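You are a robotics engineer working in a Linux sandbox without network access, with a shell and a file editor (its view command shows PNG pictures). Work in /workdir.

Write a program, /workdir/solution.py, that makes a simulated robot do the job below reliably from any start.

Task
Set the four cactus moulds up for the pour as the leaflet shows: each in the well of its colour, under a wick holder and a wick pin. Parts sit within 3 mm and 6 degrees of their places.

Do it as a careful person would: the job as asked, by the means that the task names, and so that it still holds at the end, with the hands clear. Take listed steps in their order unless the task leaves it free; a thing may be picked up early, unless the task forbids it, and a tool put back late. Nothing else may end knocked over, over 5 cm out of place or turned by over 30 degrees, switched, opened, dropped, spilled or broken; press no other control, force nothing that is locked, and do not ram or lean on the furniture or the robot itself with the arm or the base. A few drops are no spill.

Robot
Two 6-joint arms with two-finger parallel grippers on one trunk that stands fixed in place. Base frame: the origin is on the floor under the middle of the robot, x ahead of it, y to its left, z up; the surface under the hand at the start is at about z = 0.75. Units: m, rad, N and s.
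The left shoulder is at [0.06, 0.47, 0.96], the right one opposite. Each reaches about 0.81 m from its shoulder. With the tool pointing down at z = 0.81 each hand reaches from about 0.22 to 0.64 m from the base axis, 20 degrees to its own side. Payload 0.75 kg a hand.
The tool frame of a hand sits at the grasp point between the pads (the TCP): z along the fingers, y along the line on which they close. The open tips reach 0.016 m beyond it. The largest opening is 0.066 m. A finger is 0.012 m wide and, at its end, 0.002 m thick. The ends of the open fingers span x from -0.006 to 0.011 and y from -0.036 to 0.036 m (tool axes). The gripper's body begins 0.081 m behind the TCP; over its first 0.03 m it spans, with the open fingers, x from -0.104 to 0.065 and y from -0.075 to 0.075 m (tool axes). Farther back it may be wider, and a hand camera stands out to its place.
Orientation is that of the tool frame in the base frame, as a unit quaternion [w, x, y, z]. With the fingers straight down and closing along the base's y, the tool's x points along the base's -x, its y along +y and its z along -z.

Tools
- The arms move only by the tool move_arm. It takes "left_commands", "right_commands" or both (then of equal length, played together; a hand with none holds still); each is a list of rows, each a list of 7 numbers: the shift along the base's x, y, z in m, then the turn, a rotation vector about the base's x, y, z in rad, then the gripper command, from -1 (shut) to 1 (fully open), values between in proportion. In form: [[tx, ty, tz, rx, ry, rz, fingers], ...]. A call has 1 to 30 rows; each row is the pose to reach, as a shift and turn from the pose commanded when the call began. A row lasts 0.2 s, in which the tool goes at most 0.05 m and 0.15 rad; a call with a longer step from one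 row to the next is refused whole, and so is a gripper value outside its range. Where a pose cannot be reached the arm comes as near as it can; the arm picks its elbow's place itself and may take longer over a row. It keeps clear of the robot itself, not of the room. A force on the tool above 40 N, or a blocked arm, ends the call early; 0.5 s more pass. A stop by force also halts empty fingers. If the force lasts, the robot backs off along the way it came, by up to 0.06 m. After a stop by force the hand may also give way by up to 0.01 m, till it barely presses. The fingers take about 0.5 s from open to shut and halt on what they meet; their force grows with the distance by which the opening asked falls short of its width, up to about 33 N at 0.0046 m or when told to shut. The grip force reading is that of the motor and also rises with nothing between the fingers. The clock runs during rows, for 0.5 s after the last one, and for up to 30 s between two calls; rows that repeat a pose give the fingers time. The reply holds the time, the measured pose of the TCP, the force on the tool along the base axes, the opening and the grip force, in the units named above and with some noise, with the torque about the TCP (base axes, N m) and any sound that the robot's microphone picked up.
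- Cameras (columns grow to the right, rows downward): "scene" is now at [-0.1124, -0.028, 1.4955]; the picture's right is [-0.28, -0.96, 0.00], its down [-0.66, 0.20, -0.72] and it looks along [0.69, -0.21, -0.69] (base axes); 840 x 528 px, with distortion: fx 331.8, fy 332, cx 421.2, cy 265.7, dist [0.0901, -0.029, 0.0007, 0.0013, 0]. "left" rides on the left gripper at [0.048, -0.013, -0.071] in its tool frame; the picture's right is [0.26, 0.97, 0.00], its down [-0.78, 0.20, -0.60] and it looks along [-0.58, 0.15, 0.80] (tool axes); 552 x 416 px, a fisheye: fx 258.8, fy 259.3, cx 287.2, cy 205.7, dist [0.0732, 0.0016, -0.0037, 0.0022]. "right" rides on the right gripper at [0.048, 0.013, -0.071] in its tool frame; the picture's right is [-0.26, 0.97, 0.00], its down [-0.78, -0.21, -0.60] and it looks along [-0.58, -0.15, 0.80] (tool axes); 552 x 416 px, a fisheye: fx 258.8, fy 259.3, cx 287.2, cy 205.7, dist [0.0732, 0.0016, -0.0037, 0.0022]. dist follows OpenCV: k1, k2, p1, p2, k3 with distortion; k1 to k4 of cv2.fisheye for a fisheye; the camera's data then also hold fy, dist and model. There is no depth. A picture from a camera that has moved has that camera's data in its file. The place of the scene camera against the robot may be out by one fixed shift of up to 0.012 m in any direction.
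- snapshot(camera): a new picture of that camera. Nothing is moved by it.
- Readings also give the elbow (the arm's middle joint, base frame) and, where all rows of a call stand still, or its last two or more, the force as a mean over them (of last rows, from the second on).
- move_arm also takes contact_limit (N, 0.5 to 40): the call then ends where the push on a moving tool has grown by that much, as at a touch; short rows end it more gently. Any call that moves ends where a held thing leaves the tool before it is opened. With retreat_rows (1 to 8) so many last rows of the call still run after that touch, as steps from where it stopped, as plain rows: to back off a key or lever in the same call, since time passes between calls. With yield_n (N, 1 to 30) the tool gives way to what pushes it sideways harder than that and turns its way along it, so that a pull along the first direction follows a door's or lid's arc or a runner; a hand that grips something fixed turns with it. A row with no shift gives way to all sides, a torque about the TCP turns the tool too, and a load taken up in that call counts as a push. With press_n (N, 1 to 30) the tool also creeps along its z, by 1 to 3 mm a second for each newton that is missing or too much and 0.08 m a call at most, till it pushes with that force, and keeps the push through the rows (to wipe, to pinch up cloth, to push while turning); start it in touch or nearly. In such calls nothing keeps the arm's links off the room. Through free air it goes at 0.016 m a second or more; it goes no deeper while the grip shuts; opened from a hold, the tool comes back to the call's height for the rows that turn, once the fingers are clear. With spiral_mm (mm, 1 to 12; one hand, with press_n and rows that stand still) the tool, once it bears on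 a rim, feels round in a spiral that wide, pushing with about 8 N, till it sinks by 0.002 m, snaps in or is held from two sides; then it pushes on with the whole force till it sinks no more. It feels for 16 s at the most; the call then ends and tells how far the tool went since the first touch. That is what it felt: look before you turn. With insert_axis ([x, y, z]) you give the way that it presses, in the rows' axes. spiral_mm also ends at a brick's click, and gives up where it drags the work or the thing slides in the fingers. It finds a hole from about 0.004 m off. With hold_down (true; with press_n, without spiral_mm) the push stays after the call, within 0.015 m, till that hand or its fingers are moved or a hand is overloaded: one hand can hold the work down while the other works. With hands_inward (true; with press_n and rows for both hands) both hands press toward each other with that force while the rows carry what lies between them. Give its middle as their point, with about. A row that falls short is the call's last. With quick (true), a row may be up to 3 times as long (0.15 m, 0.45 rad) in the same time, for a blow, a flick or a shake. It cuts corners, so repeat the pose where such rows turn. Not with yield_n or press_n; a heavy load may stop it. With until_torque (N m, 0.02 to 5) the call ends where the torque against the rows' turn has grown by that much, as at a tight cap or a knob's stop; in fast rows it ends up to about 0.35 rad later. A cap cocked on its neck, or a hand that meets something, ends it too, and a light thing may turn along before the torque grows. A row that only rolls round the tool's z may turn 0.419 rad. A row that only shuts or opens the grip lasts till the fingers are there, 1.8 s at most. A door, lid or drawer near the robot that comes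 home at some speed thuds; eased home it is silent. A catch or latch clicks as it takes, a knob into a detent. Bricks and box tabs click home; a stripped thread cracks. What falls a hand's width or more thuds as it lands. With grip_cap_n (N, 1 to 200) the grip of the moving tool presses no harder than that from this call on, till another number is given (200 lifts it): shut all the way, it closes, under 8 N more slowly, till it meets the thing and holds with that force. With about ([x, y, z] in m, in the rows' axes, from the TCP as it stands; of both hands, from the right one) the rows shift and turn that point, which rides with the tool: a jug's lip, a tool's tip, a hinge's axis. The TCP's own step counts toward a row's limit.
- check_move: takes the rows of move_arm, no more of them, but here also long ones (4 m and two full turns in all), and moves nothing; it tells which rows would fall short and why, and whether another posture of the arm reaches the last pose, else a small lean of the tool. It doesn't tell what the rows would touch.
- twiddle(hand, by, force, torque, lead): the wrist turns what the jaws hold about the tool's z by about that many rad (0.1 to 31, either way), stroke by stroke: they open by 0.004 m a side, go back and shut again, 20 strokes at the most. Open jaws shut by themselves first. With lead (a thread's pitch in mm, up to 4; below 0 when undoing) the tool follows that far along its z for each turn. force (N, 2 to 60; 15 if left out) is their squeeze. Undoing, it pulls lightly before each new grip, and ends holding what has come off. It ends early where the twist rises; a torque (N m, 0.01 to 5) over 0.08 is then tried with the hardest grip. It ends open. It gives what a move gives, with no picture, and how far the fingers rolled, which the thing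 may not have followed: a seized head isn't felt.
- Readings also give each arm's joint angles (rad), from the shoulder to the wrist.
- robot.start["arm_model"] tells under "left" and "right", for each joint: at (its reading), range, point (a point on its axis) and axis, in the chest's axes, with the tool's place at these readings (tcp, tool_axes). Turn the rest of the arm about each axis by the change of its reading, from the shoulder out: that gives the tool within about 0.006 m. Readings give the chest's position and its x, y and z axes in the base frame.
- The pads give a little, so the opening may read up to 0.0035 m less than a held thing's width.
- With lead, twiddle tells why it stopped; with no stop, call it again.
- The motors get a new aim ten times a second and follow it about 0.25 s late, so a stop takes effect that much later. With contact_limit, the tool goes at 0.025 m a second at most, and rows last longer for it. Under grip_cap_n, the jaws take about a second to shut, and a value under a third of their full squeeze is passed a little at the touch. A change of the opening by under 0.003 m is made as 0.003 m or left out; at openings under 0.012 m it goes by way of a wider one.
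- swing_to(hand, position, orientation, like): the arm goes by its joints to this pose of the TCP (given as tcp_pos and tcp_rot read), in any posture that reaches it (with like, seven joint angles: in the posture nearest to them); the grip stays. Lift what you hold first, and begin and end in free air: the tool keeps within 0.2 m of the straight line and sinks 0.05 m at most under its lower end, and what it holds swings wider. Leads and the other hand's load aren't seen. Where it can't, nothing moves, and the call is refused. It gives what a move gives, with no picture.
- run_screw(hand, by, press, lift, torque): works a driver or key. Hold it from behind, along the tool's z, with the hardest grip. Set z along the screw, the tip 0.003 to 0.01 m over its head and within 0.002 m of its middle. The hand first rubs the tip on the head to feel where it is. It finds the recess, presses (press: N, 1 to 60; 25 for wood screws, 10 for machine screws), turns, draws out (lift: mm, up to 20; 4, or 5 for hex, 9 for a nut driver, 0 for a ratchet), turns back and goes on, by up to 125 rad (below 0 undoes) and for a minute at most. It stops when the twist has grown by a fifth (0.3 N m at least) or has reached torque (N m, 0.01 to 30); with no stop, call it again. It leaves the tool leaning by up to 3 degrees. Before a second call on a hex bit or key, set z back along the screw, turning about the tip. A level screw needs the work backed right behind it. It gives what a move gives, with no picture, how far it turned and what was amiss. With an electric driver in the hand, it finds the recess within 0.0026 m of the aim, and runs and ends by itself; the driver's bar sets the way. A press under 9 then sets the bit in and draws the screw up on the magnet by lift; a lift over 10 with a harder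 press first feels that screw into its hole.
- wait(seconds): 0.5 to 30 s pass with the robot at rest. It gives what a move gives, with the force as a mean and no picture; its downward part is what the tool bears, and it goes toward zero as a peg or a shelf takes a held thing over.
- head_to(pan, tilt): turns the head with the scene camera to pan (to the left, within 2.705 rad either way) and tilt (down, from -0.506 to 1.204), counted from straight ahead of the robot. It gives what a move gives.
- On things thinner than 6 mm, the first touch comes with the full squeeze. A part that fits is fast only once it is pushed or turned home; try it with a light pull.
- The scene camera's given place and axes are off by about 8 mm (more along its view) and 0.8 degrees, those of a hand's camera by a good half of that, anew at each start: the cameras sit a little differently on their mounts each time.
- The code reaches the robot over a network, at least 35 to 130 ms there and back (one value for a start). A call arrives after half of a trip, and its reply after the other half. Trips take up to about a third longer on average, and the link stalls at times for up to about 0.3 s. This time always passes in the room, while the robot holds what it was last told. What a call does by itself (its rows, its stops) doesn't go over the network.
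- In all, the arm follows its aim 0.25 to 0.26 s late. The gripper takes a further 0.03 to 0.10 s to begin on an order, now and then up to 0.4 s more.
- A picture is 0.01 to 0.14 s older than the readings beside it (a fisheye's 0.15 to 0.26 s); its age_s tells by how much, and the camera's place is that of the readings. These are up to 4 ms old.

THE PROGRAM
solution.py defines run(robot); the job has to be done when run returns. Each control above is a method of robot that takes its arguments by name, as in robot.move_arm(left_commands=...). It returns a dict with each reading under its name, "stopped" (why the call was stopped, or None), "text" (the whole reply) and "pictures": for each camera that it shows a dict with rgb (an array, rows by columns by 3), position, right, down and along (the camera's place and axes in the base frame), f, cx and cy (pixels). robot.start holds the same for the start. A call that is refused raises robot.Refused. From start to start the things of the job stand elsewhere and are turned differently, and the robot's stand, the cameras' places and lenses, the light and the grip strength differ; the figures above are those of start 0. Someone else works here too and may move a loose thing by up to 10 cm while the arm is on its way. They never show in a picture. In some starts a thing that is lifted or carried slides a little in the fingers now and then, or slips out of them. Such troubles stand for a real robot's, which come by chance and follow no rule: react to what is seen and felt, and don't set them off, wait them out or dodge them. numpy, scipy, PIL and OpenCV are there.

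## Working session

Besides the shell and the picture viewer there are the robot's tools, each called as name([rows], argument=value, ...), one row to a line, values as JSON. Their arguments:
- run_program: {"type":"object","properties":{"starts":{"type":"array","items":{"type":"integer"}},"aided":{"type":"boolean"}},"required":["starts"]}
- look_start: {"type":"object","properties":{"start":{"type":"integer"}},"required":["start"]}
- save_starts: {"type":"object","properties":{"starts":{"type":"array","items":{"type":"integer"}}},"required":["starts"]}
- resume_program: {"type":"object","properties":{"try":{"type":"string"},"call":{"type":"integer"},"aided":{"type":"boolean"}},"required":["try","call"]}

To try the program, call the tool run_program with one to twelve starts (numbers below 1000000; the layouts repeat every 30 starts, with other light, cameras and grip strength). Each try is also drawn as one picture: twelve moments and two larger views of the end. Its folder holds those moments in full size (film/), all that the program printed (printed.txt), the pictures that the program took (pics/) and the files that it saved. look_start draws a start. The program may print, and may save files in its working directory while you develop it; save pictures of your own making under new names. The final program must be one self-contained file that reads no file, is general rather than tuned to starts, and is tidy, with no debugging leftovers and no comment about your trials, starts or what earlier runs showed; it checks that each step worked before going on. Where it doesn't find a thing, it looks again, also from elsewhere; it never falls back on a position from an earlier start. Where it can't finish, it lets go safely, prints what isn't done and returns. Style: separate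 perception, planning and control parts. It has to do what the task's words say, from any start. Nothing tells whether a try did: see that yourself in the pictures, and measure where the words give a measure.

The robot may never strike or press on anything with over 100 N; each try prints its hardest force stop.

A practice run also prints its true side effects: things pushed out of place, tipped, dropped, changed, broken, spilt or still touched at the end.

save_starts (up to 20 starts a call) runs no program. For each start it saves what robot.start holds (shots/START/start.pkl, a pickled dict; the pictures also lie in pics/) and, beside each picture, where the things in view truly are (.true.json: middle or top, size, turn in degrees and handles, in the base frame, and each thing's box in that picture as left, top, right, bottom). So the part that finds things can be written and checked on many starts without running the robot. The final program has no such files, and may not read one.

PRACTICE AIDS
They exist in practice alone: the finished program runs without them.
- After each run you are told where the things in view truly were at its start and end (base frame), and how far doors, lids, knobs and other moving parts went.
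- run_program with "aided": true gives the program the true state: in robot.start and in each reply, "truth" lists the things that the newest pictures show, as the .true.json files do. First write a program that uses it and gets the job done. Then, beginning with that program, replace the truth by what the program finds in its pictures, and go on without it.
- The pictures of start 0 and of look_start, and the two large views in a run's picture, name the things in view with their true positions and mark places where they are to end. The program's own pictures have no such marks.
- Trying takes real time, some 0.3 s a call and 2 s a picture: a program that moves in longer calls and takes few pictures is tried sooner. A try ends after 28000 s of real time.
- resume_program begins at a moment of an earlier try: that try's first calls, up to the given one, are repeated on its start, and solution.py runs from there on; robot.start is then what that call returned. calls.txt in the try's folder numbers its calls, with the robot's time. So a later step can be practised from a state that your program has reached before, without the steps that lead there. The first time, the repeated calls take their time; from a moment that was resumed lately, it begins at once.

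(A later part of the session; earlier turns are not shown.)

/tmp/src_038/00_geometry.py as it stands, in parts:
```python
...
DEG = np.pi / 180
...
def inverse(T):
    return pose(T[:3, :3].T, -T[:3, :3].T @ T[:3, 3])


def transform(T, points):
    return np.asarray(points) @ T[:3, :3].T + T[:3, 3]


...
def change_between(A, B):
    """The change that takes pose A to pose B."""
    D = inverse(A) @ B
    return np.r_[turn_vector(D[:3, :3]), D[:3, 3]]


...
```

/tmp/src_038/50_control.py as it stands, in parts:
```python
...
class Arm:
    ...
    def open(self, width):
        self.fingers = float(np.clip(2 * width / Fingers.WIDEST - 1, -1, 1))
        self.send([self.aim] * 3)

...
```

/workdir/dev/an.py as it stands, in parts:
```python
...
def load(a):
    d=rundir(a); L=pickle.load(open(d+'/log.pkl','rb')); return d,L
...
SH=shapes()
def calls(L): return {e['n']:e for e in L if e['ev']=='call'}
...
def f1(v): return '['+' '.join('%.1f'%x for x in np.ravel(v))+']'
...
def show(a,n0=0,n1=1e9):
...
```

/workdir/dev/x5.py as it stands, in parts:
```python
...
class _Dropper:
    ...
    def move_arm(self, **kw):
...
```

View /workdir/v/c1.png

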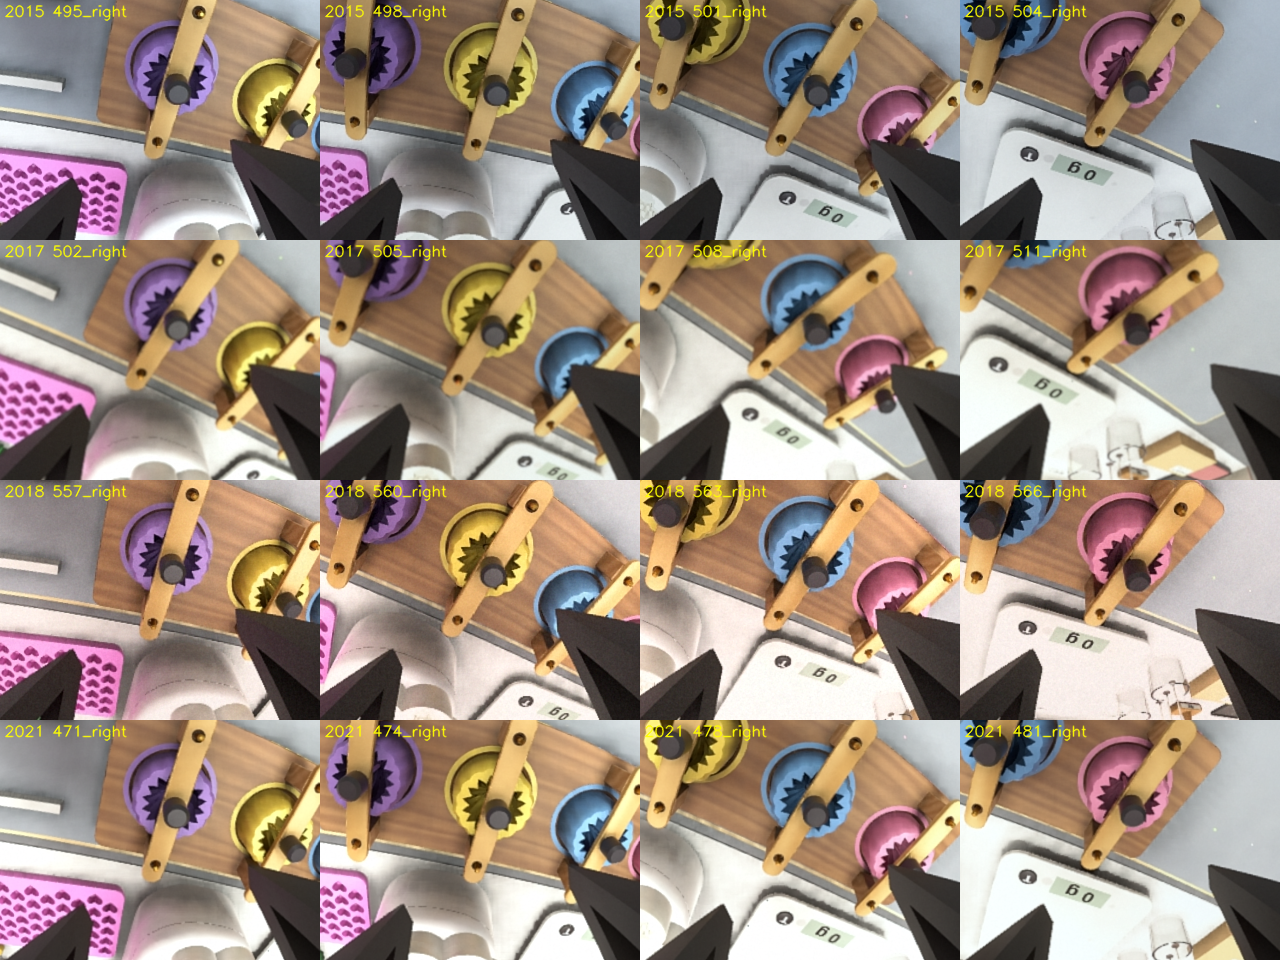

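View /workdir/v/c2.png

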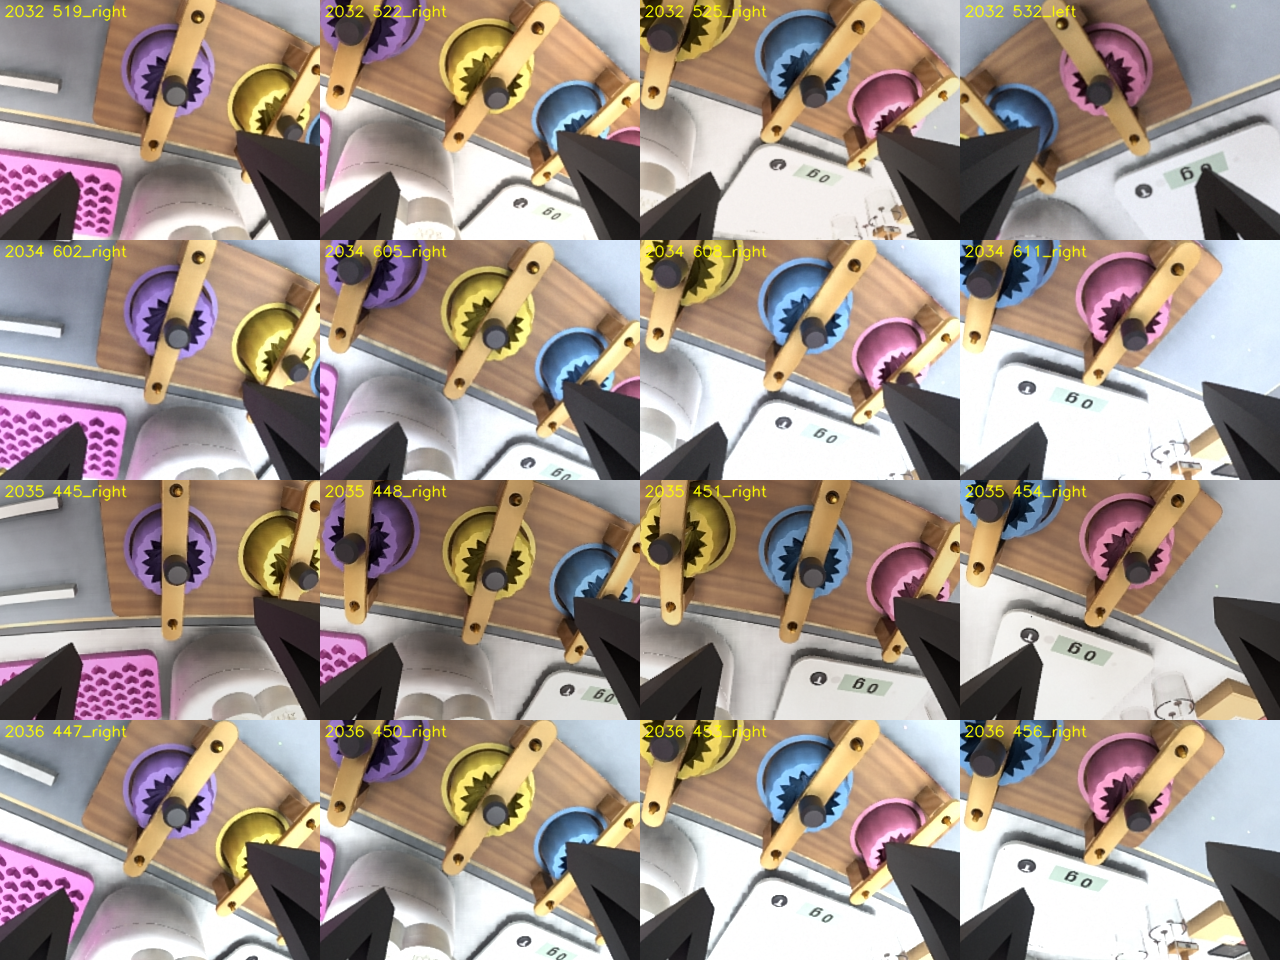

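View /workdir/v/c3.png

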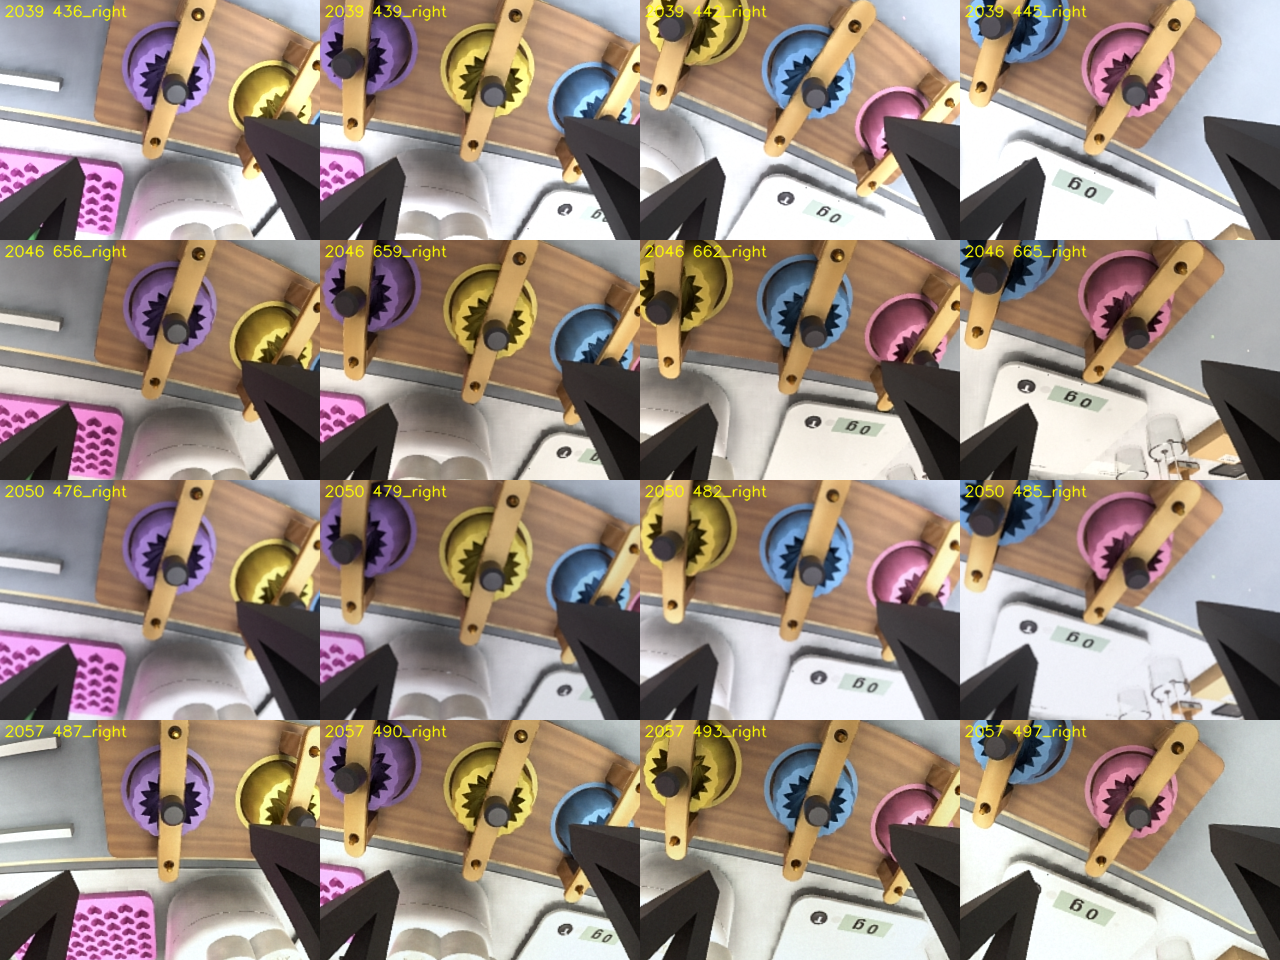

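```bash
cd /workdir && cat src/50_control*
```

```text
# ============================================================================= control

class Mishap(Exception):
    """A step didn't go as it should."""


class Astray(Mishap):
    """The kit doesn't show where it should: it has moved, or an arm is not where it is believed to be."""


class Load(Body):
    """A held part, at its pose in the tool frame.

    bias takes that pose to the one at which it fits a picture best.  keeps_turn: it is to go into a well unturned.
    """

    def __init__(self, part, at, width):
        shape = part.shape
        if isinstance(shape, Mould):
            shape = shape.squeezed(at[1, :3], width + 2.1 * MM)        # the pads give a little
        elif isinstance(shape, Pin):
            shape = Pin(held=True)
        super().__init__(shape, at, spread(0.7, 0.7) if isinstance(shape, Pin) else spread([1.5, 1.5, 4], 1.5))
        self.part, self.origin, self.width, self.bias, self.tries = part, part.at, width, np.eye(4), 0
        self.keeps_turn = isinstance(shape, Mould) and upright(part.at)


class Softness:
    """How far an arm's joints come to rest from their commands.

    Each joint sags under the arm's weight and stops short by its friction, against the way it last went.
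    A Kalman filter corrects both from where each free move ends.
    """
    SAG = np.array([[0, 0, 0], [21, 9, 1], [0, 7, 2], [0, 0, 0], [0, 0, 6], [0, 0, 0]]) * 1e-3     # per lever
    FRICTION, FRICTION_PER_SAG = np.array([2.7, 4, 4, 3, 3, 3.5]) * 1e-3, 0.45
    DOUBT = np.array([1, 4, 3, 2, 2, 1, 0.7, 2, 2, 1, 1.5, 1.5]) * 1e-3
    SCATTER = spread(0.2, 0.6)

    def __init__(self, kinematics):
        self.kinematics = kinematics
        self.way = np.zeros(6)
        self.correction, self.doubt = np.zeros(12), np.diag(self.DOUBT ** 2)

    def moved(self, change):
        self.way += (np.sign(change) - self.way) * (1 - np.exp(-np.abs(change) / 3e-3))
        self.doubt += np.diag(self.DOUBT ** 2) * np.linalg.norm(change[:3]) * np.repeat([0.5, 0.2], 6)

    def command(self, joints):
        """The command that brings the arm to rest at these joints."""
        sag = self.SAG @ self.kinematics.levers(joints)
        friction = self.FRICTION + self.FRICTION_PER_SAG * np.abs(sag) + self.correction[6:]
        return joints - sag - self.correction[:6] + friction * self.way

    def learn(self, asked, reached):
        slope = np.hstack([np.eye(6), -np.diag(self.way)])
        to_joints = np.linalg.pinv(self.kinematics.forward(reached)[1], 1e-3)
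        noise = to_joints @ self.SCATTER @ to_joints.T + np.diag((0.7e-3 + self.FRICTION * (1 - self.way ** 2)) ** 2)
        self.doubt += np.diag(self.DOUBT ** 2) * 0.01
        gain = self.doubt @ slope.T @ np.linalg.inv(slope @ self.doubt @ slope.T + noise)
        self.correction += gain @ np.clip(reached - asked, -0.03, 0.03)
        self.doubt -= gain @ slope @ self.doubt


class Arm:
    """Drives one soft arm so that its tool truly comes to the pose asked."""
    ROW = {False: (25 * MM, 0.08), True: (4 * MM, 0.03)}    # the longest row of a brisk and of a gentle move
    EMPTY = 0.6 * MM                                        # shut fingers that read less hold nothing

    def __init__(self, robot, side):
        self.robot, self.side = robot, side
        start = robot.start
        self.kinematics = Kinematics(start["arm_model"][side], pose(np.array(start["chest axes"]).T, start["chest position"]))
        self.aim = self.read_pose(start)
        self.calibration = Calibration(self.kinematics, inverse(self.aim) @ View(start["pictures"][side]).read)
        self.softness = Softness(self.kinematics)
        self.joints, self.fingers, self.load = self.kinematics.home, 1.0, None
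        self.take(start)

    @property
    def tool(self):
        return self.calibration.tool(self.joints)

    @property
    def dropped(self):
        return self.load is not None and self.width < max(self.load.width - 8 * MM, self.EMPTY)

    def read_pose(self, reply):
        w, x, y, z = reply[self.side + "_tcp_rot"]
        return pose(Rotation.from_quat([x, y, z, w]).as_matrix(), reply[self.side + "_tcp_pos"])

    def take(self, reply):
        rough = np.array(reply[self.side + "_joint angles"])[Kinematics.USED]
        joints = self.kinematics.solve(self.read_pose(reply), rough)
        joints = rough if joints is None else joints
        self.calibration.moved(joints - self.joints)
        self.joints, self.width = joints, reply[self.side + "_gripper_width"]

    def send(self, aims, **options):
        """Plays commanded poses, a row each."""
        for first in range(0, len(aims), 30):
            some = aims[first:first + 30]
            rows = [[*(T - self.aim)[:3, 3], *turn_vector(T[:3, :3] @ self.aim[:3, :3].T), self.fingers] for T in some]
            reply = self.robot.move_arm(**{self.side + "_commands": np.array(rows).tolist()}, **options)
            self.take(reply)
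            self.aim = some[-1]
            if reply["stopped"]:
                self.aim = self.read_pose(reply)
                self.take(self.robot.wait(seconds=1.5))         # time for fingers that have lost their part to shut
                raise Mishap(f"the {self.side} arm stopped: {reply['stopped']}")
            if self.dropped:
                raise Mishap(f"the {self.side} hand has lost its part")

    def follow(self, tools, gently=False, free=True):
        """Takes the tool through these true poses.  free: it is not expected to touch anything."""
        tools = [self.tool] + list(tools)
        changes = np.array([change_between(A, B) for A, B in zip(tools, tools[1:])])
        step, angle = self.ROW[gently]
        lengths = np.maximum(np.linalg.norm(changes[:, 3:], axis=1) / step, np.linalg.norm(changes[:, :3], axis=1) / angle) + 1e-6
        ends = np.cumsum(lengths)
        count = int(1.25 * ends[-1]) + 2
        joints, aims = self.joints, []
        for share in np.arange(1, count + 1) / count:
            done = ends[-1] * (share - 0.6 * np.sin(2 * np.pi * share) / (2 * np.pi))
            k = min(np.searchsorted(ends, done), len(ends) - 1)
            tool = nudged(tools[k], changes[k] * (1 + (done - ends[k]) / lengths[k]))
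            before, joints = joints, self.calibration.joints(tool, joints)
            if joints is None:
                raise Mishap(f"a pose is out of the {self.side} arm's reach")
            self.softness.moved(joints - before)
            aims.append(self.kinematics.forward(self.softness.command(joints))[0])
        self.send(self.evened(aims) + aims[-1:] * 2, **({"contact_limit": 30} if gently else {}))
        if free:
            self.softness.learn(joints, self.joints)

    def evened(self, aims):
        """These commanded poses, with more put in where a step would be too long for a row."""
        rows = []
        for A, B in zip([self.aim] + aims, aims):
            change = change_between(A, B)
            count = int(max(np.linalg.norm(change[3:]) / 0.045, np.linalg.norm(change[:3]) / 0.135)) + 1
            rows += [nudged(A, change * (k + 1) / count) for k in range(count)]
        return rows

    def move(self, tool, gently=False, free=True):
        self.follow([tool], gently, free)

    def open(self, width):
        self.fingers = float(np.clip(2 * width / Fingers.WIDEST - 1, -1, 1))
        self.send([self.aim] * 3)

    def shut(self, force):
        self.fingers = -1.0
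        self.send([self.aim] * 6, grip_cap_n=force)

    def swing(self, aim):
        """Swings through free air to a pose as the robot reads it; this also makes the commanded pose known."""
        x, y, z, w = Rotation.from_matrix(aim[:3, :3]).as_quat()
        like = np.insert(self.kinematics.postures(aim[None])[0][0], 2, 0)
        reply = self.robot.swing_to(hand=self.side, position=aim[:3, 3].tolist(), orientation=[w, x, y, z], like=like.tolist())
        self.take(reply)
        self.aim = self.read_pose(reply) if reply["stopped"] else aim
```

```bash
cd /workdir && grep -n "class Pin" -A42 src/10_shapes* | head -120; grep -n "HANDLING" -B8 -A10 src/45_planning* | head -70; cat runs/040_start2046/printed.txt | tail -20
```

```text
275:class Pin:
276-    """A pointed steel shaft under a black head.  Its origin is the tip."""
277-    WIDTH, HEIGHT, SHAFT, SYMMETRY = 14 * MM, 60 * MM, 44 * MM, 24
278-    HEAD = ((5 * MM, SHAFT), (7 * MM, 46 * MM), (7 * MM, 58 * MM), (5.05 * MM, HEIGHT))
279-    RADIUS, POINT = 1.25 * MM, 4 * MM
280-    colour, probe, middle = "black", 4 * MM, Z * 52 * MM
281-
282-    def __init__(self, held=False):
283-        self.shaft_sure = 1 if held else 0.2        # steel hardly shows on the grey board
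284-        self.points = lathe(self.HEAD, 24)
285-        self.solids = [solid(lathe(((6.4 * MM, 45.5 * MM), (6.4 * MM, 58.5 * MM)), 12))]
286-        self.pieces = [self.points, lathe([(self.RADIUS, z) for z in np.linspace(0, self.SHAFT, 8)], 4)]
287-        self.cone = lathe(((0.55 * MM, 0), (self.RADIUS, self.POINT), (self.RADIUS, 2 * self.POINT)), 12)
288-
289-    def edges(self, eye):
290-        point, low, high = outline(self.cone, eye, 16, 0, 1.2), 1.2 * self.POINT, self.SHAFT - 8 * MM
291-        count = int(angle_between(eye - Z * low, eye - Z * high) / 0.008) + 2       # the longer it looks, the more it counts
292-        shaft = join([rod_sides((0, 0), self.RADIUS, low, high, count, eye, 0, 0.7),
293-                      select(point, point.point[:, 2] < 0.9 * self.POINT)])
294-        head = outline(self.points, eye, 28, colour_step("black", "white side"))
295-        return join([head, shaft._replace(sure=shaft.sure * self.shaft_sure)])
296-
297-
298-class Fingers:
299-    """The two fingers at some opening, in the tool frame."""
300-    TIP, TIP_HALF_WIDTH, WIDEST = np.array([2.5, 0, 16]) * MM, 5.5 * MM, 66 * MM
301-    WEDGE = np.array([[-1.2, 0, 16], [7, 0, 16], [-1.2, 2, 16], [8.4, 2, 16], [-29, 7.7, -60], [27, 8.2, -60],
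302-                      [-25, 35, -60], [23.5, 35, -60]]) * MM
303-    KNUCKLE = np.array([[x, y, z] for x, z in ((18, -27), (28, -38), (31, -50), (28, -65), (0, -65))
304-                        for y in (0.11 * (16 - z), 35)]) * MM
305-
306-    def __init__(self, width):
307-        self.width = width
308-        self.solids = [solid(self.placed(part, side)) for side in (-1, 1) for part in (self.WEDGE, self.KNUCKLE)]
309-
310-    def placed(self, points, side):
311-        return (points + Y * self.width / 2) * [1, side, 1]
312-
313-    def edges(self, eye):
314-        lines = (((9.06, 3.42, 12.72), (14.09, 14.55, -12.7), 12, (1, 1, 0)),
315-                 ((4.6, 0, 16), (0.2, 0, 16.05), 5, (0, 0, 1)),
316-                 ((-2.7, 0.32, 12), (-20.8, 5.37, -37.3), 14, (-1, -1, 0)))
317-        return join([line(*self.placed(np.array([a, b]) * MM, side), count, np.array(outward) * [1, side, 1],
7-TRUNK = [box_corners((0, 0), 0.19, 0.62, TABLE, 0.835)] + [box_corners((0.06, y), 0.11, 0.11, TABLE, 1.0) for y in (-0.47, 0.47)]
8-CLUTTER = [box_corners((0.42, 0), 0.275, 0.9, 0, 0.1), box_corners((0.55, 0), 0.2, 0.9, 0, 0.5)]    # behind the board
9-
10-# spots: where on the part it is pinched, in mm; last_spots: where else, if it is hemmed in; sinks: how far the fingertips
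11-# may pass that spot; grip: force in newtons; entry: height over its seat at which it first meets it; gap: height over its
12-# seat at which it is let go; play: how well it has to be lined up, before it enters and just after; detour: cost of
13-# putting it down for another grasp; turning: cost of putting it down turned about its axis
14-Handling = namedtuple("Handling", "spots last_spots sinks grip entry gap play detour turning")
15:HANDLING = {
16-    Mould: Handling(spots=[(0, 0, 30)], last_spots=[(0, 0, 20), (0, 0, 9)], sinks=(9 * MM,), grip=12,
17-                    entry=14.4 * MM, gap=0.7 * MM, play=(1.2 * MM, 1.2 * MM), detour=1.5, turning=6),
18-    Holder: Handling(spots=[(0, 0, 2.5), (-12, 0, 2.5)], last_spots=[(x, 0, 2.5) for x in (-25, 25, -45, 45)],
19-                     sinks=(5.3 * MM, 2.2 * MM), grip=20, entry=11 * MM, gap=2 * MM, play=(0.9 * MM, 3 * MM), detour=3, turning=1.5),
20-    Pin: Handling(spots=[(0, 0, 53)], last_spots=[(0, 0, z) for z in (27, 17, 7)], sinks=(5.5 * MM,), grip=15,
21-                  entry=44 * MM, gap=2 * MM, play=(1.2 * MM, 3 * MM), detour=3, turning=1.5),
22-}
23-APPROACH_ROOM, RELEASE_ROOM = 15 * MM, 7 * MM       # how much wider than the part the fingers open
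24-TIGHT_ROOM = 6 * MM                                 # the same, for a part that is hemmed in
25-CARRY_HEIGHT = TABLE + 0.1                          # of a part's foot, at the most
--
75-
76-
77-def holds(shape, fallen, tight):
78-    """Tool poses in the part's frame, the width between the fingers and a cost for each.
79-
80-    The tool leans about the line on which it closes.  In a tight place it may also take a part off its usual spot,
81-    a lying part with one finger higher than the other, and a lying mould between its mouth and its base.
82-    """
83:    handling, flat, found = HANDLING[type(shape)], isinstance(shape, Holder), []
84-    leans = np.arange(-180, 180, 7.5) if fallen else np.array([0, 8, 16, 22, 27, 31, 35, 40])
85-    spots = handling.spots + (handling.last_spots if tight and (flat or fallen) else [])
86-    rolls = (0, -22 * DEG, 22 * DEG) if tight and fallen and not flat else (0,)
87-    for lean, spot, roll, sink in product(leans * DEG, spots, rolls, handling.sinks):
88-        R, depth, width, possible = turn(Z * roll) @ turn(-Y * lean) @ DOWN, sink, shape.WIDTH, True
89-        if flat:
90-            depth = (sink - Fingers.TIP_HALF_WIDTH * abs(np.sin(lean))) / np.cos(lean)
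91-            possible = depth > -1 * MM and abs(lean) < 41 * DEG
92-        elif isinstance(shape, Pin):
93-            on_shaft = spot[2] * MM < Pin.SHAFT
--
118-# grasp: the tool's pose in the part's frame; width: of the part there; opening: of the fingers as they come to it;
119-# stop: where to put the part down for another grasp, or None
120-Leg = namedtuple("Leg", "arm grasp width opening stop")
121-
122-
123-def plan_leg(scene, arms, part, goal, tight=False):
124-    """The first leg of the easiest way to bring a part to the goal pose, or None."""
125-    shape, relief, fallen = part.shape, room(scene, part), not upright(part.at)
126:    handling, (grasps, widths, grasp_costs) = HANDLING[type(shape)], holds(shape, fallen, tight)
127-    spare, keeps_turn = TIGHT_ROOM if tight else APPROACH_ROOM, isinstance(shape, Mould) and not (fallen or tight)
128-    if keeps_turn:      # its turns count as so many holds, and a hold lasts for the whole leg
129-        grasps = (turns(shape, goal)[:, None] @ grasps).reshape(-1, 4, 4)
130-        widths, grasp_costs = np.resize(widths, len(grasps)), np.resize(grasp_costs, len(grasps))
131-
132-    def rated(at, spare, ahead=not tight):
133-        """The strain of each arm, turn and hold for a part at this pose, with the fingers so much wider than it."""
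134-        options = turns(shape, at)[:1 if keeps_turn else None]
135-        costs = np.empty((len(arms), len(options), len(grasps)))
136-        for (k, arm), width in product(enumerate(arms), set(widths)):
--
159-    turned = last.min(1, keepdims=True) + handling.turning
160-    costs = first + (np.minimum(last, turned) if last.shape == first.shape else turned)
161-    arm, option, hold = np.unravel_index(costs.argmin(), costs.shape)
162-    return Leg(arms[arm], turns(shape, part.at)[option] @ grasps[hold], widths[hold], widths[hold] + spare, stops[total.argmin()])
163-
164-
165-def plan_placing(scene, arm, places, entry):
166-    """The place, the turn of the held part there and the gap to let it go at that suit the hold the arm has; or None."""
167:    shape, relief, handling = arm.load.shape, room(scene), HANDLING[type(arm.load.shape)]
168-    highest = min(entry - 3.5 * MM, 10 * MM) if entry else 14 * MM
advance: the right arm stopped: stopped in row 11 (right hand): the held thing left the tool; the commanded pose is now the measured one
advance: a part isn't where it was
advance: a part isn't where it was
```

```bash
cd /workdir && ls runs/040_start2046 && grep -n "left the tool" -B8 -A4 runs/040_start2046/calls.txt | cut -c1-260 | head -40; grep -n "class Board" -A50 src/10_shapes* | head -80
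```

```text
calls.txt
film
film.png
pics
printed.txt
solution.py
178:class Board:
179-    """The board under the kit, with its border, the holders' rails and the pins' block.  Its origin is on its face."""
180-    HALF, BORDER, THICKNESS = (130 * MM, 360 * MM), 3.7 * MM, 9 * MM
181-    STAND = (60 * MM, 0, 0)
182-    RAILS = ((25 * MM, -270 * MM), (95 * MM, -270 * MM))
183-    RAIL_HALF, RAIL_TOP = (3.9 * MM, 75 * MM), 12 * MM
184-    BLOCK, BLOCK_HALF, BLOCK_TOP = (-70 * MM, -245 * MM), (11.9 * MM, 90 * MM), 47 * MM
185-    BLOCK_HOLES = np.array([[-70, -170 - 50 * k, 47] for k in range(4)]) * MM
186-    probe = 12 * MM
187-
188-    def __init__(self):
189-        self.solids = [solid(box_corners(self.BLOCK, *self.BLOCK_HALF, 0, self.BLOCK_TOP - 0.3 * MM))]
190-        self.pieces = [box_corners((0, 0), *self.HALF, -self.THICKNESS, 0),
191-                       box_corners(self.BLOCK, *self.BLOCK_HALF, 0, self.BLOCK_TOP)]
192-        self.pieces += [box_corners(rail, *self.RAIL_HALF, 0, self.RAIL_TOP) for rail in self.RAILS]
193-        self.pits = [box_corners(hole, 2 * MM, 2 * MM, 0, 0) for hole in self.BLOCK_HOLES]
194-
195-    def edges(self, eye):
196-        step = colour_step("board", "border")
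197-        inner = np.array(self.HALF) - self.BORDER
198-        to_side, to_board = colour_step("white", "white side"), colour_step("white", "board")
199-        parts = []
200-        for half, sign in ((inner, 1), (self.HALF, -1)):
201-            for axis in (0, 1):
202-                along = np.eye(3)[1 - axis] * (half[1 - axis] - 15 * MM)
203-                for side in (-1, 1):
204-                    out = side * np.eye(3)[axis]
205-                    middle = out * half[axis]
206-                    parts.append(line(middle - along, middle + along, (60, 24)[axis], out, sign * step, 0.7))
207-        for rail in self.RAILS:
208-            parts.append(box_top((*rail, self.RAIL_TOP), self.RAIL_HALF, self.RAIL_TOP, 1.5 * MM, 5 * MM, eye,
209-                                 to_side, to_board, 0.7))
210-        parts.append(box_top((*self.BLOCK, self.BLOCK_TOP), self.BLOCK_HALF, self.BLOCK_TOP, 3 * MM, 4.5 * MM, eye,
211-                             to_side, to_board))
212-        return join(parts)
213-
214-
215-class Mould:
216-    """A ribbed barrel with a star-shaped mouth, and a hole for the wick in its base."""
217-    WIDTH, HEIGHT = 51 * MM, 40 * MM
218-    PROFILE = ((24.1 * MM, 0), (25.4 * MM, 7 * MM), (25.35 * MM, 32 * MM), (23.1 * MM, 40 * MM))
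219-    SYMMETRY, STAR, HOLE = 16, (20 * MM, 14.5 * MM), 2.1 * MM
220-    probe, middle = 6 * MM, Z * 20 * MM
221-
222-    def __init__(self, colour, squash=np.eye(3)):
223-        self.colour = colour
224-        self.points = lathe(self.PROFILE) @ squash
225-        self.solids = [solid(lathe([(23.5 * MM, 2 * MM), (23.5 * MM, 39 * MM)], 12) @ squash)]
226-        self.pieces = [self.points]
227-        half = np.pi / self.SYMMETRY
228-        corners = spokes(2 * self.SYMMETRY, -half / 2, 2 * np.pi - half / 2) * np.tile(self.STAR, self.SYMMETRY)[:, None]
```

```bash
cd /workdir && cat dev/hook.py; cat dev/shifts.py; cat dev/an.py | head -70
```

```text
# ---- development hook
import pickle, time, traceback
_LOG = []
_run = run


class _Spy:
    def __init__(self, robot):
        self._robot, self.start, self.Refused, self.n, self.truth = robot, robot.start, robot.Refused, 0, None

    def __getattr__(self, name):
        f = getattr(self._robot, name)

        def call(**kw):
            r = f(**kw)
            self.n += 1
            e = {k: v for k, v in r.items() if k not in ("pictures", "arm_model")}
            if name == "snapshot":
                e["pic"] = {k: v for k, v in r["pictures"][kw["camera"]].items() if k != "rgb"}
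            _LOG.append(dict(ev="call", n=self.n, name=name, kw=kw, reply=e))
            return r
        return call


def _state(b):
    return None if b is None else (None if b.at is None else b.at.copy(), None if b.doubt is None else b.doubt.copy())


def _wrap(cls, name, before=None, after=None):
    f = getattr(cls, name)

    def g(self, *a, **k):
        e = dict(ev=name, n0=_SPY.n)
        if before:
            e.update(before(self, *a, **k))
        _LOG.append(e)
        t = time.process_time()
        try:
            r = f(self, *a, **k)
        except Exception as x:
            e["error"] = repr(x)
            if not isinstance(x, Mishap) and not hasattr(x, "noted"):
                x.noted = True
                _LOG.append(dict(ev="mishap", n=_SPY.n, text=traceback.format_exc()[-900:]))
            raise
        finally:
            e["n"], e["cpu"] = _SPY.n, time.process_time() - t
        if after:
            e.update(after(self, r, *a, **k))
        return r
    g.__name__ = name
    setattr(cls, name, g)


def _all(scene):
    return [scene.board, scene.stand] + scene.parts


def _scene(s):
    B = _all(s)
    return dict(bodies=[_state(b) for b in B], lost=[B.index(b) for b in s.lost], seated={(k.kind.__name__, k.colour): B.index(b) for k, b in s.seated.items()})


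def _pre_look(self, arm, *a, **k):
    c = arm.calibration
    return dict(side=arm.side, joints=arm.joints.copy(), width=arm.width, mount=c.mount.copy(), prior=c.camera(arm.joints), bodies0=[_state(b) for b in _all(self.scene)],
                lost=[_all(self.scene).index(b) for b in self.scene.lost], load0=_state(arm.load), squash=arm.load and getattr(arm.load.shape, 'points', None), held=_all(self.scene).index(arm.load.part) if arm.load else None)


def _post_look(self, r, arm, *a, **k):
    B = _all(self.scene)
    return dict(camera=r and r.camera, tool=arm.tool, bodies=[_state(b) for b in B], load=_state(arm.load), cal=arm.calibration.state.copy(), bias=arm.load and arm.load.bias,
                shares=r and {(B.index(b) if b in B else "load"): s for b, s in r.shares.items()})


_wrap(Eyes, "look", _pre_look, _post_look)
_wrap(Arm, "follow", lambda s, tools, gently=False, free=True: dict(side=s.side, start=s.tool, target=list(tools)[-1], gently=gently, free=free, q0=s.joints.copy()),
      lambda s, r, *a, **k: dict(tool=s.tool, aim=s.aim.copy(), corr=s.softness.correction.copy(), drag=s.softness.way.copy(), q=s.joints.copy()))
_wrap(Job, "pick", lambda s, part, leg: dict(side=leg.arm.side, part=_all(s.scene).index(part), at=part.at.copy(), grasp=leg.grasp, opening=leg.opening))
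_wrap(Job, "place", lambda s, arm, where, *a, **k: dict(side=arm.side, goal=where()))
_wrap(Job, "advance", lambda s, seat: dict(seat=(seat.kind.__name__, seat.colour)))
_wrap(Scene, "hints", lambda s, part, *a: dict(part=_all(s).index(part)), lambda s, r, *a: dict(points=r))
_wrap(Scene, "find", lambda s, part, *a, **k: dict(part=_all(s).index(part), state=_scene(s)), lambda s, r, part, *a, **k: dict(found=part not in s.lost, at=_state(part)))
_wrap(Scene, "accept", lambda s, part: dict(part=_all(s).index(part), at=inverse(s.stand.at) @ part.at), lambda s, r, part: dict(ok=r))
_wrap(Job, "recover")
_wrap(Job, "prepare")
_wrap(Job, "set_down")
_wrap(Job, "park")
_wrap(Job, "examine", lambda s, part, point: dict(point=point))
_wrap(Job, "calibrate")
_wrap(Job, "inspect")
_wrap(Job, "search")
_wrap(Eyes, "survey", None, lambda s, r: dict(ok=r is not None, camera=r and r.camera, head=s.head, bodies=[_state(b) for b in _all(s.scene)]))
_wrap(Eyes, "find_mount", None, lambda s, r, arm, view: dict(ok=r, mount=arm.calibration.mount))
_mishap_init = Mishap.__init__


def _noted(self, *a):
    _LOG.append(dict(ev="mishap", n=_SPY.n, text=a[0]))
    _mishap_init(self, *a)


Mishap.__init__ = _noted


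def run(robot):
    global _SPY
    _SPY = _Spy(robot)
    _LOG.append(dict(ev="start", truth=robot.start.get("truth"), model=robot.start["arm_model"]))
    t = time.process_time()
    import builtins
    said = []

    def short(*a):
        text = " ".join(map(str, a))
        said.append(text)
        if len(said) <= 14 or text.startswith("not done"):
            builtins.print(_SPY.n, text[:70].replace("the ", ""))
    globals()["print"] = short
    try:
        _run(_SPY)
    except Exception:
        builtins.print(traceback.format_exc()[-600:])
    builtins.print("calls", _SPY.n, "cpu %.0f" % (time.process_time() - t), "mishaps", sum(e["ev"] == "mishap" for e in _LOG))
    pickle.dump(_LOG, open("log.pkl", "wb"))
src=open('/workdir/dev/an.py').read()
exec(src[:src.index('def show(')])
lifts=[]; runs=0
for d in sorted(sum((glob.glob(f'/workdir/runs/{p}*') for p in sys.argv[1:]),[])):
    if not os.path.exists(d+'/log.pkl'): continue
    L=pickle.load(open(d+'/log.pkl','rb')); name=d.split('/')[-1]; last={}; what=''; shut=None; runs+=1
    for e in L:
        if e['ev']=='pick': what='pick '+NAMES[e['part']]+' @%d'%e['n0']
        if e['ev']=='place': what=what.split(' place')[0]+' place @%d'%e['n0']
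        if e['ev']=='call':
            if 'grip_cap_n' in e['kw']: shut=e['n']
            for t in e['reply'].get('truth') or []:
                if t['name'] in('mould stand','cactus mould board'):
                    c=np.array(t['centre'])*1e3
                    if t['name'] in last and np.linalg.norm(c-last[t['name']][0])>0.55: print(name,last[t['name']][1],'->',e['n'],t['name'][-5:],f1(c-last[t['name']][0]),what,'shut',shut)
                    last[t['name']]=c,e['n']
        if e['ev']=='look' and shut and e['n']==shut+2 and e.get('load') and e['held']>=10:
            a=transform(inverse(e['load0'][0])@e['load'][0],SH[10].middle)-SH[10].middle
            lifts.append((a[2]*1e3,name,e['n'],f1(change_between(e['load0'][0],e['load'][0])[:3]/DEG)))
lifts.sort(); print(runs,len(lifts)); print(*lifts[:8],sep='\n')
import os
exec(open('/workdir/dev/lib.py').read())
NAMES=['board','stand','Mpu','Mye','Mbl','Mpi','H0','H1','H2','H3','P0','P1','P2','P3']
def rundir(a): return sorted(glob.glob(f'/workdir/runs/{a}*'))[0]
def load(a):
    d=rundir(a); L=pickle.load(open(d+'/log.pkl','rb')); return d,L
def shapes():
    s=Scene(); return [b.shape for b in [s.board,s.stand]+s.parts]
SH=shapes()
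def calls(L): return {e['n']:e for e in L if e['ev']=='call'}
def viewof(d,C,n):
    while C[n]['name']!='snapshot': n-=1
    c=C[n]; F=sorted((f for f in glob.glob(d+'/pics/*.png') if '/000_' not in f),key=lambda f:int(f.split('/')[-1].split('_')[0])); ns=[k for k in sorted(C) if C[k]['name']=='snapshot']; f=F[ns.index(n)-len(ns)]
    return View(dict(c['reply']['pic'],rgb=cv2.imread(f)[...,::-1]))
def heldshape(e):
    s=SH[e['held']]
    return s.squeezed(e['load0'][0][1,:3],e["width"]+.0021) if isinstance(s,Mould) else s
def drawlook(d,C,e,scale=1.5):
    v=viewof(d,C,e['n']); cam=e['camera'] if e.get('camera') is not None else e['prior'][0]
    B=[Body(s,b[0]) for k,(s,b) in enumerate(zip(SH,e['bodies'])) if b[0] is not None and k not in e.get('lost',())]; tool=cam@inverse(e['mount'])
    if e['load']: B.append(Body(heldshape(e),tool@(e['bias'] if e.get('bias') is not None else np.eye(4))@e['load'][0]))
    return overlay(v,cam,B,[Body(Fingers(e['width']),tool)],scale)
def f1(v): return '['+' '.join('%.1f'%x for x in np.ravel(v))+']'
def truthof(C,e,T):
    tr=C[e['n']]['reply'].get('truth')
    if not tr: return None
    S=[t for t in tr if t['name']=='mould stand'] or [t for c in C.values() for t in c['reply'].get('truth',[]) if t['name']=='mould stand']; S=np.array([*S[0]['centre'][:2],.759])
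    sh=SH[e['held']]; m=transform(inverse(e['bodies'][1][0])@T,[0,0,sh.HEIGHT/2]); key={Mould:'cactus mould',Holder:'holder',Pin:'pin'}[type(sh)]
    c=[(np.linalg.norm(np.array(t['centre'])-S-m),k) for k,t in enumerate(tr) if t['name'].endswith(key)]
    if not c: return None
    t=tr[min(c)[1]]; return (m-(np.array(t['centre'])-S))*1e3,t['tilt']
def show(a,n0=0,n1=1e9):
    d,L=load(a); C=calls(L); goal=None
    for e in L:
        n=e.get('n0',e.get('n',0))
        if e['ev']=='look' and e.get('bodies'): ST=e['bodies'][1][0]
        if e['ev']=='place': goal=inverse(ST)@e['goal']
        if not n0<=n<=n1: continue
        ev=e['ev']
        if ev=='follow':
            if 'tool' not in e: print(n,'follow',e.get('error')); continue
            r=C[e['n']]['reply']; h=e['side']
            print(e['n'],' mv',h[0],'g' if e['gently'] else ' ','F' if e['free'] else ' ',f1((e['target']-e['start'])[:3,3]*1e3),'err',f1((e['tool']-e['target'])[:3,3]*1e3),'%.1f°'%(np.linalg.norm(change_between(e['tool'],e['target'])[:3])/DEG),'w %.1f'%(r[h+'_gripper_width']*1e3),'F',f1(r[h+'_force']))
        elif ev=='look':
            if e.get('camera') is None: print(e['n'],'LOOK FAILED'); continue
            t0=e['prior'][0]@inverse(e['mount']); s=' '.join('%s:%d'%(k if k=='load' else NAMES[k],100*v) for k,v in e['shares'].items() if k in(0,1,'load') or v<0.6)
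            x=''
            if e['load']:
                T=e['tool']@e['load'][0]; x='dload '+f1(change_between(e['load0'][0],e['load'][0])*SC)
                st=e['bodies'][1][0]; Tl=inverse(st)@T; x='dload '+f1(change_between(inverse(e['load0'][0]),inverse(e['load'][0]))*SC)
                if goal is not None: x+=' togoal '+f1((Tl-goal)[:3,3]*1e3)+' tilt %.1f'%(angle_between(T[:3,2],Z)/DEG)
                tr=truthof(C,e,T)
                if tr: x+=' E'+f1(tr[0])+' t%d'%tr[1]
            print(e['n'],'look',f1((e['tool']-t0)[:3,3]*1e3),'%.1f°'%(np.linalg.norm(change_between(e['tool'],t0)[:3])/DEG),s,x)
        elif ev=='call':
            if e['name'] not in('move_arm','snapshot') or e['reply'].get('stopped'): print(n,e['name'],e['reply'].get('stopped'))
            elif 'grip_cap_n' in e['kw']: h='left' if 'left_commands' in e['kw'] else 'right'; print(n,'shut w %.1f f %.1f'%(e['reply'][h+'_gripper_width']*1e3,e['reply'][h+'_gripper_force']))
        elif ev=='mishap': print(n,'MISHAP',e['text'])
        elif ev=='advance': print('=====',e['seat']); goal=None
        elif ev=='pick': print('--- pick',NAMES[e['part']],e['side'],f1(e['at'][:3,3]*1e3),'lean %d'%(np.arccos(-(e['at']@e['grasp'])[2,2])/DEG))
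        elif ev=='place': print('--- place',f1(goal[:3,3]*1e3))
        elif ev=='find' and n>6: print(n,'find',NAMES[e['part']],e.get('found'),e.get('found') and f1(e['at'][0][:3,3]*1e3)+f1(e['at'][0][:3,2]*10))
        elif ev=='accept':
            if abs(e['at'][0,3])<.02 and abs(e['at'][1,3])<.14: print(n,'accept',NAMES[e['part']],e['ok'],f1(e['at'][:3,3]*1e3),'tilt %.1f'%(angle_between(e['at'][:3,2],Z)/DEG))
        elif ev in('recover','inspect','search','survey','examine','calibrate','set_down'): print(n,'#',ev,e.get('ok',''))
        elif ev=='find_mount': print(n,'mount',e['ok'],f1(e['mount'][:3,3]*1e3))
def pics(a,ns,cols=2,scale=1.5,out='v/a.png',raw=False):
    d,L=load(a); C=calls(L); ims=[]
    for n in ns:
        e=[e for e in L if e['ev']=='look' and e['n']==n]
```

```bash
cd /workdir && cat > dev/lifts.py <<'EOF'
src=open('/workdir/dev/an.py').read()
exec(src[:src.index('def show(')])
R=[]
for d in sorted(sum((glob.glob(f'/workdir/runs/{p}*') for p in sys.argv[1:]),[])):
    if not os.path.exists(d+'/log.pkl'): continue
    L=pickle.load(open(d+'/log.pkl','rb')); name=d.split('/')[-1]; C=calls(L); shut=None; pk=None; mv=None; lastlook=None
    for e in L:
        if e['ev']=='pick': pk=e
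        if e['ev']=='call' and 'grip_cap_n' in e['kw']: shut=e['n']; pre=lastlook
        if e['ev']=='follow' and shut and e['n0']==shut: mv=e
        if e['ev']=='look' and e.get('tool') is not None:
            lastlook=e
            if shut and e['n']==shut+2 and e.get('load') and e['held']>=10 and abs(pk['at'][2,2])>.99 and mv and 'tool' in mv:
                # pin pose before and after, in the board's frame
                P0=mv['start']@e['load0'][0]; P1=e['tool']@e['load0'][0]; Pr=mv['tool']@e['load0'][0]
                h=mv['side']; r0=C[shut]['reply']; r1=C[shut+1]['reply']
                ch=change_between(P0,P1)
                head=lambda P: transform(P,Z*.052)
                a=transform(inverse(e['load0'][0])@e['load'][0],SH[10].middle)-SH[10].middle
                R.append(dict(name=name,n=e['n'],side=h,head=(head(P1)-head(P0))*1e3,tip=(P1-P0)[:3,3]*1e3,turn=ch[:3]/DEG,slide=a[2]*1e3,dl=change_between(e['load0'][0],e['load'][0])[:3]/DEG,F=np.array(r1[h+'_force'])-r0[h+'_force'],
                  lean=np.arccos(-mv['start'][2,2])/DEG,at=pk['at'][:3,3]*1e3,shutmove=None, jr=(head(Pr)-head(P0))*1e3))
print(len(R))
for k in('head','jr','tip','turn','dl','F'):
    A=np.array([r[k] for r in R]); print(k,'mean',f1(A.mean(0)),'sd',f1(A.std(0)),'max',f1(abs(A-A.mean(0)).max(0)))
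key=lambda r:-np.linalg.norm(r['head'][:2])
for r in sorted(R,key=key)[:6]+sorted(R,key=lambda r:r['slide'])[:5]: print(r['name'],r['n'],r['side'][0],'head',f1(r['head']),'tip',f1(r['tip']),'turn',f1(r['turn']),'dl',f1(r['dl']),'slide %.1f'%r['slide'],'lean %d'%r['lean'],f1(r['at']))
EOF
python3 dev/lifts.py 02 03
```

```text
301
head mean [-0.2 -0.1 55.3] sd [0.8 0.6 0.9] max [3.6 3.4 6.1]
jr mean [-0.3 -0.2 55.2] sd [0.7 0.6 0.8] max [2.1 2.6 6.0]
tip mean [-0.2 -0.1 55.3] sd [0.9 0.7 0.9] max [3.6 3.5 6.1]
turn mean [-0.1 0.0 -0.0] sd [0.2 0.2 0.2] max [0.8 1.5 0.6]
dl mean [-0.0 -0.0 0.0] sd [0.3 0.3 0.0] max [1.5 1.3 0.0]
F mean [0.1 0.1 -6.1] sd [1.1 1.0 2.0] max [4.3 3.7 6.1]
037_start774 534 r head [3.4 1.2 55.3] tip [3.4 1.0 55.3] turn [-0.3 0.0 0.2] dl [-1.4 1.3 -0.0] slide -5.0 lean 8 [326.1 -289.7 762.0]
033_start550 670 r head [0.1 -3.4 55.1] tip [0.0 -3.6 55.1] turn [-0.2 0.1 0.0] dl [-0.2 -0.1 0.0] slide 0.0 lean 8 [330.9 -430.7 762.0]
033_start544 441 r head [-0.2 -2.8 53.5] tip [-0.2 -3.1 53.5] turn [-0.2 -0.0 -0.3] dl [0.6 -0.2 0.0] slide -0.1 lean 7 [372.4 -540.3 762.0]
032_start502 348 r head [-2.6 0.4 53.8] tip [-3.0 -0.0 53.8] turn [-0.4 0.5 0.4] dl [0.4 -0.7 0.0] slide 0.1 lean 16 [338.0 -218.4 762.0]
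038_start832 438 r head [-2.5 0.4 52.9] tip [-2.9 0.1 52.9] turn [-0.2 0.4 0.4] dl [0.3 -0.2 0.0] slide -0.0 lean 16 [335.7 -238.5 762.0]
036_start728 587 r head [-2.2 -0.8 53.7] tip [-2.5 -1.1 53.7] turn [-0.2 0.3 0.1] dl [0.1 0.2 -0.0] slide -0.0 lean 8 [333.2 -323.4 762.1]
037_start774 534 r head [3.4 1.2 55.3] tip [3.4 1.0 55.3] turn [-0.3 0.0 0.2] dl [-1.4 1.3 -0.0] slide -5.0 lean 8 [326.1 -289.7 762.0]
021_start37 449 r head [1.1 0.2 57.3] tip [1.2 0.3 57.3] turn [0.1 -0.2 -0.1] dl [0.5 -0.0 0.0] slide -2.5 lean 7 [275.9 -336.0 762.0]
037_start772 903 r head [-0.5 -0.6 53.9] tip [-1.0 -0.8 53.9] turn [-0.2 0.5 0.2] dl [0.9 -1.1 0.0] slide -0.8 lean 0 [316.8 -332.8 762.0]
032_start506 421 r head [-1.1 -0.6 54.5] tip [-1.3 -0.8 54.5] turn [-0.2 0.2 -0.3] dl [0.2 -0.2 0.0] slide -0.7 lean 7 [294.6 -293.4 762.0]
034_start614 449 r head [-0.4 -0.4 54.6] tip [-0.5 -0.4 54.6] turn [0.0 0.2 -0.3] dl [0.4 -0.5 0.0] slide -0.7 lean 7 [371.0 -398.2 762.0]
```

```bash
cd /workdir && tail -n +560 runs/040_start2046/calls.txt | head -60 | cut -c1-150
```

```text
560 916.0 s move_arm
561 916.1 s snapshot
562 919.6 s move_arm
563 920.4 s swing_to
564 922.2 s move_arm
565 922.3 s snapshot
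566 925.5 s move_arm
567 926.7 s move_arm
568 926.8 s snapshot
569 929.0 s move_arm
570 930.2 s move_arm
571 930.3 s snapshot
572 936.9 s move_arm
573 938.4 s move_arm
574 939.6 s move_arm
575 939.7 s snapshot
576 945.1 s move_arm
577 947.7 s move_arm
578 947.8 s snapshot
579 949.6 s move_arm
580 949.7 s snapshot
581 952.3 s move_arm
582 952.4 s snapshot
583 955.2 s move_arm
584 960.1 s move_arm
585 960.2 s snapshot
586 964.1 s move_arm
587 964.2 s snapshot
588 966.6 s move_arm
589 966.7 s snapshot
590 968.5 s move_arm
591 968.6 s snapshot
592 970.7 s move_arm
593 970.9 s snapshot
594 974.7 s move_arm
595 974.8 s snapshot
596 976.4 s move_arm
597 979.9 s move_arm
598 979.9 s snapshot
599 981.8 s move_arm
600 983.2 s move_arm
601 983.3 s snapshot
602 985.8 s move_arm
603 987.0 s move_arm
604 987.1 s snapshot
605 989.4 s move_arm
606 990.6 s move_arm
607 990.8 s snapshot
608 993.2 s move_arm
609 994.4 s move_arm
610 994.5 s snapshot
611 1001.4 s move_arm
612 1002.3 s swing_to
```

```bash
cd /workdir && cp solution.py /tmp/final_038.py && python3 - <<'EOF'
import pickle,numpy as np
L=pickle.load(open('runs/037_start774/log.pkl','rb'))
C={e['n']:e for e in L if e['ev']=='call'}
for n in (531,532,533,534):
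    e=C[n]; r=e['reply']; print(n,e['name'],{k:v for k,v in e['kw'].items() if 'commands' not in k},r['t'],r['right_tcp_pos'],r['right_force'],r['right_gripper_width'])
rows=np.array(C[533]['kw']['right_commands']); print(np.round(rows[:,:6]*1e3,1))
open('/tmp/probe.py','w').write(f'''
import numpy as np
from scipy.spatial.transform import Rotation as R
ROWS=np.array({rows.tolist()})
def run(robot):
    last=np.zeros(7)
    for row in ROWS[:-2]:
        turn=(R.from_rotvec(row[3:6])*R.from_rotvec(last[3:6]).inv()).as_rotvec()
        r=robot.move_arm(right_commands=[[*map(float,row[:3]-last[:3]),*map(float,turn),-1.0]],contact_limit=30)
        last=row
        s=robot.snapshot(camera="right")
        tr=s.get("truth") or []
        b=[np.round(np.array(t["centre"])*1e3) for t in tr if t["name"]=="cactus mould board"]
        p=[t for t in tr if t["name"].endswith("pin")]
        p=min(p,key=lambda t:np.linalg.norm(np.array(t["centre"])[:2]-r["right_tcp_pos"][:2])) if p else None
        print(np.round(np.array(r["right_tcp_pos"])*1e3,1),r["right_force"],r["right_gripper_width"],r["stopped"],b,p and (np.round(np.array(p["centre"])*1e3),p["tilt"]))
''')
EOF
sed -n 528,536p runs/037_start774/calls.txt
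```

```text
528 821.0 s move_arm
529 821.1 s snapshot
530 823.6 s move_arm
531 823.7 s snapshot
532 826.2 s move_arm
533 831.0 s move_arm
534 831.1 s snapshot
535 833.1 s move_arm
536 837.3 s move_armTraceback (most recent call last):
  File "<stdin>", line 5, in <module>
KeyError: 't'
```

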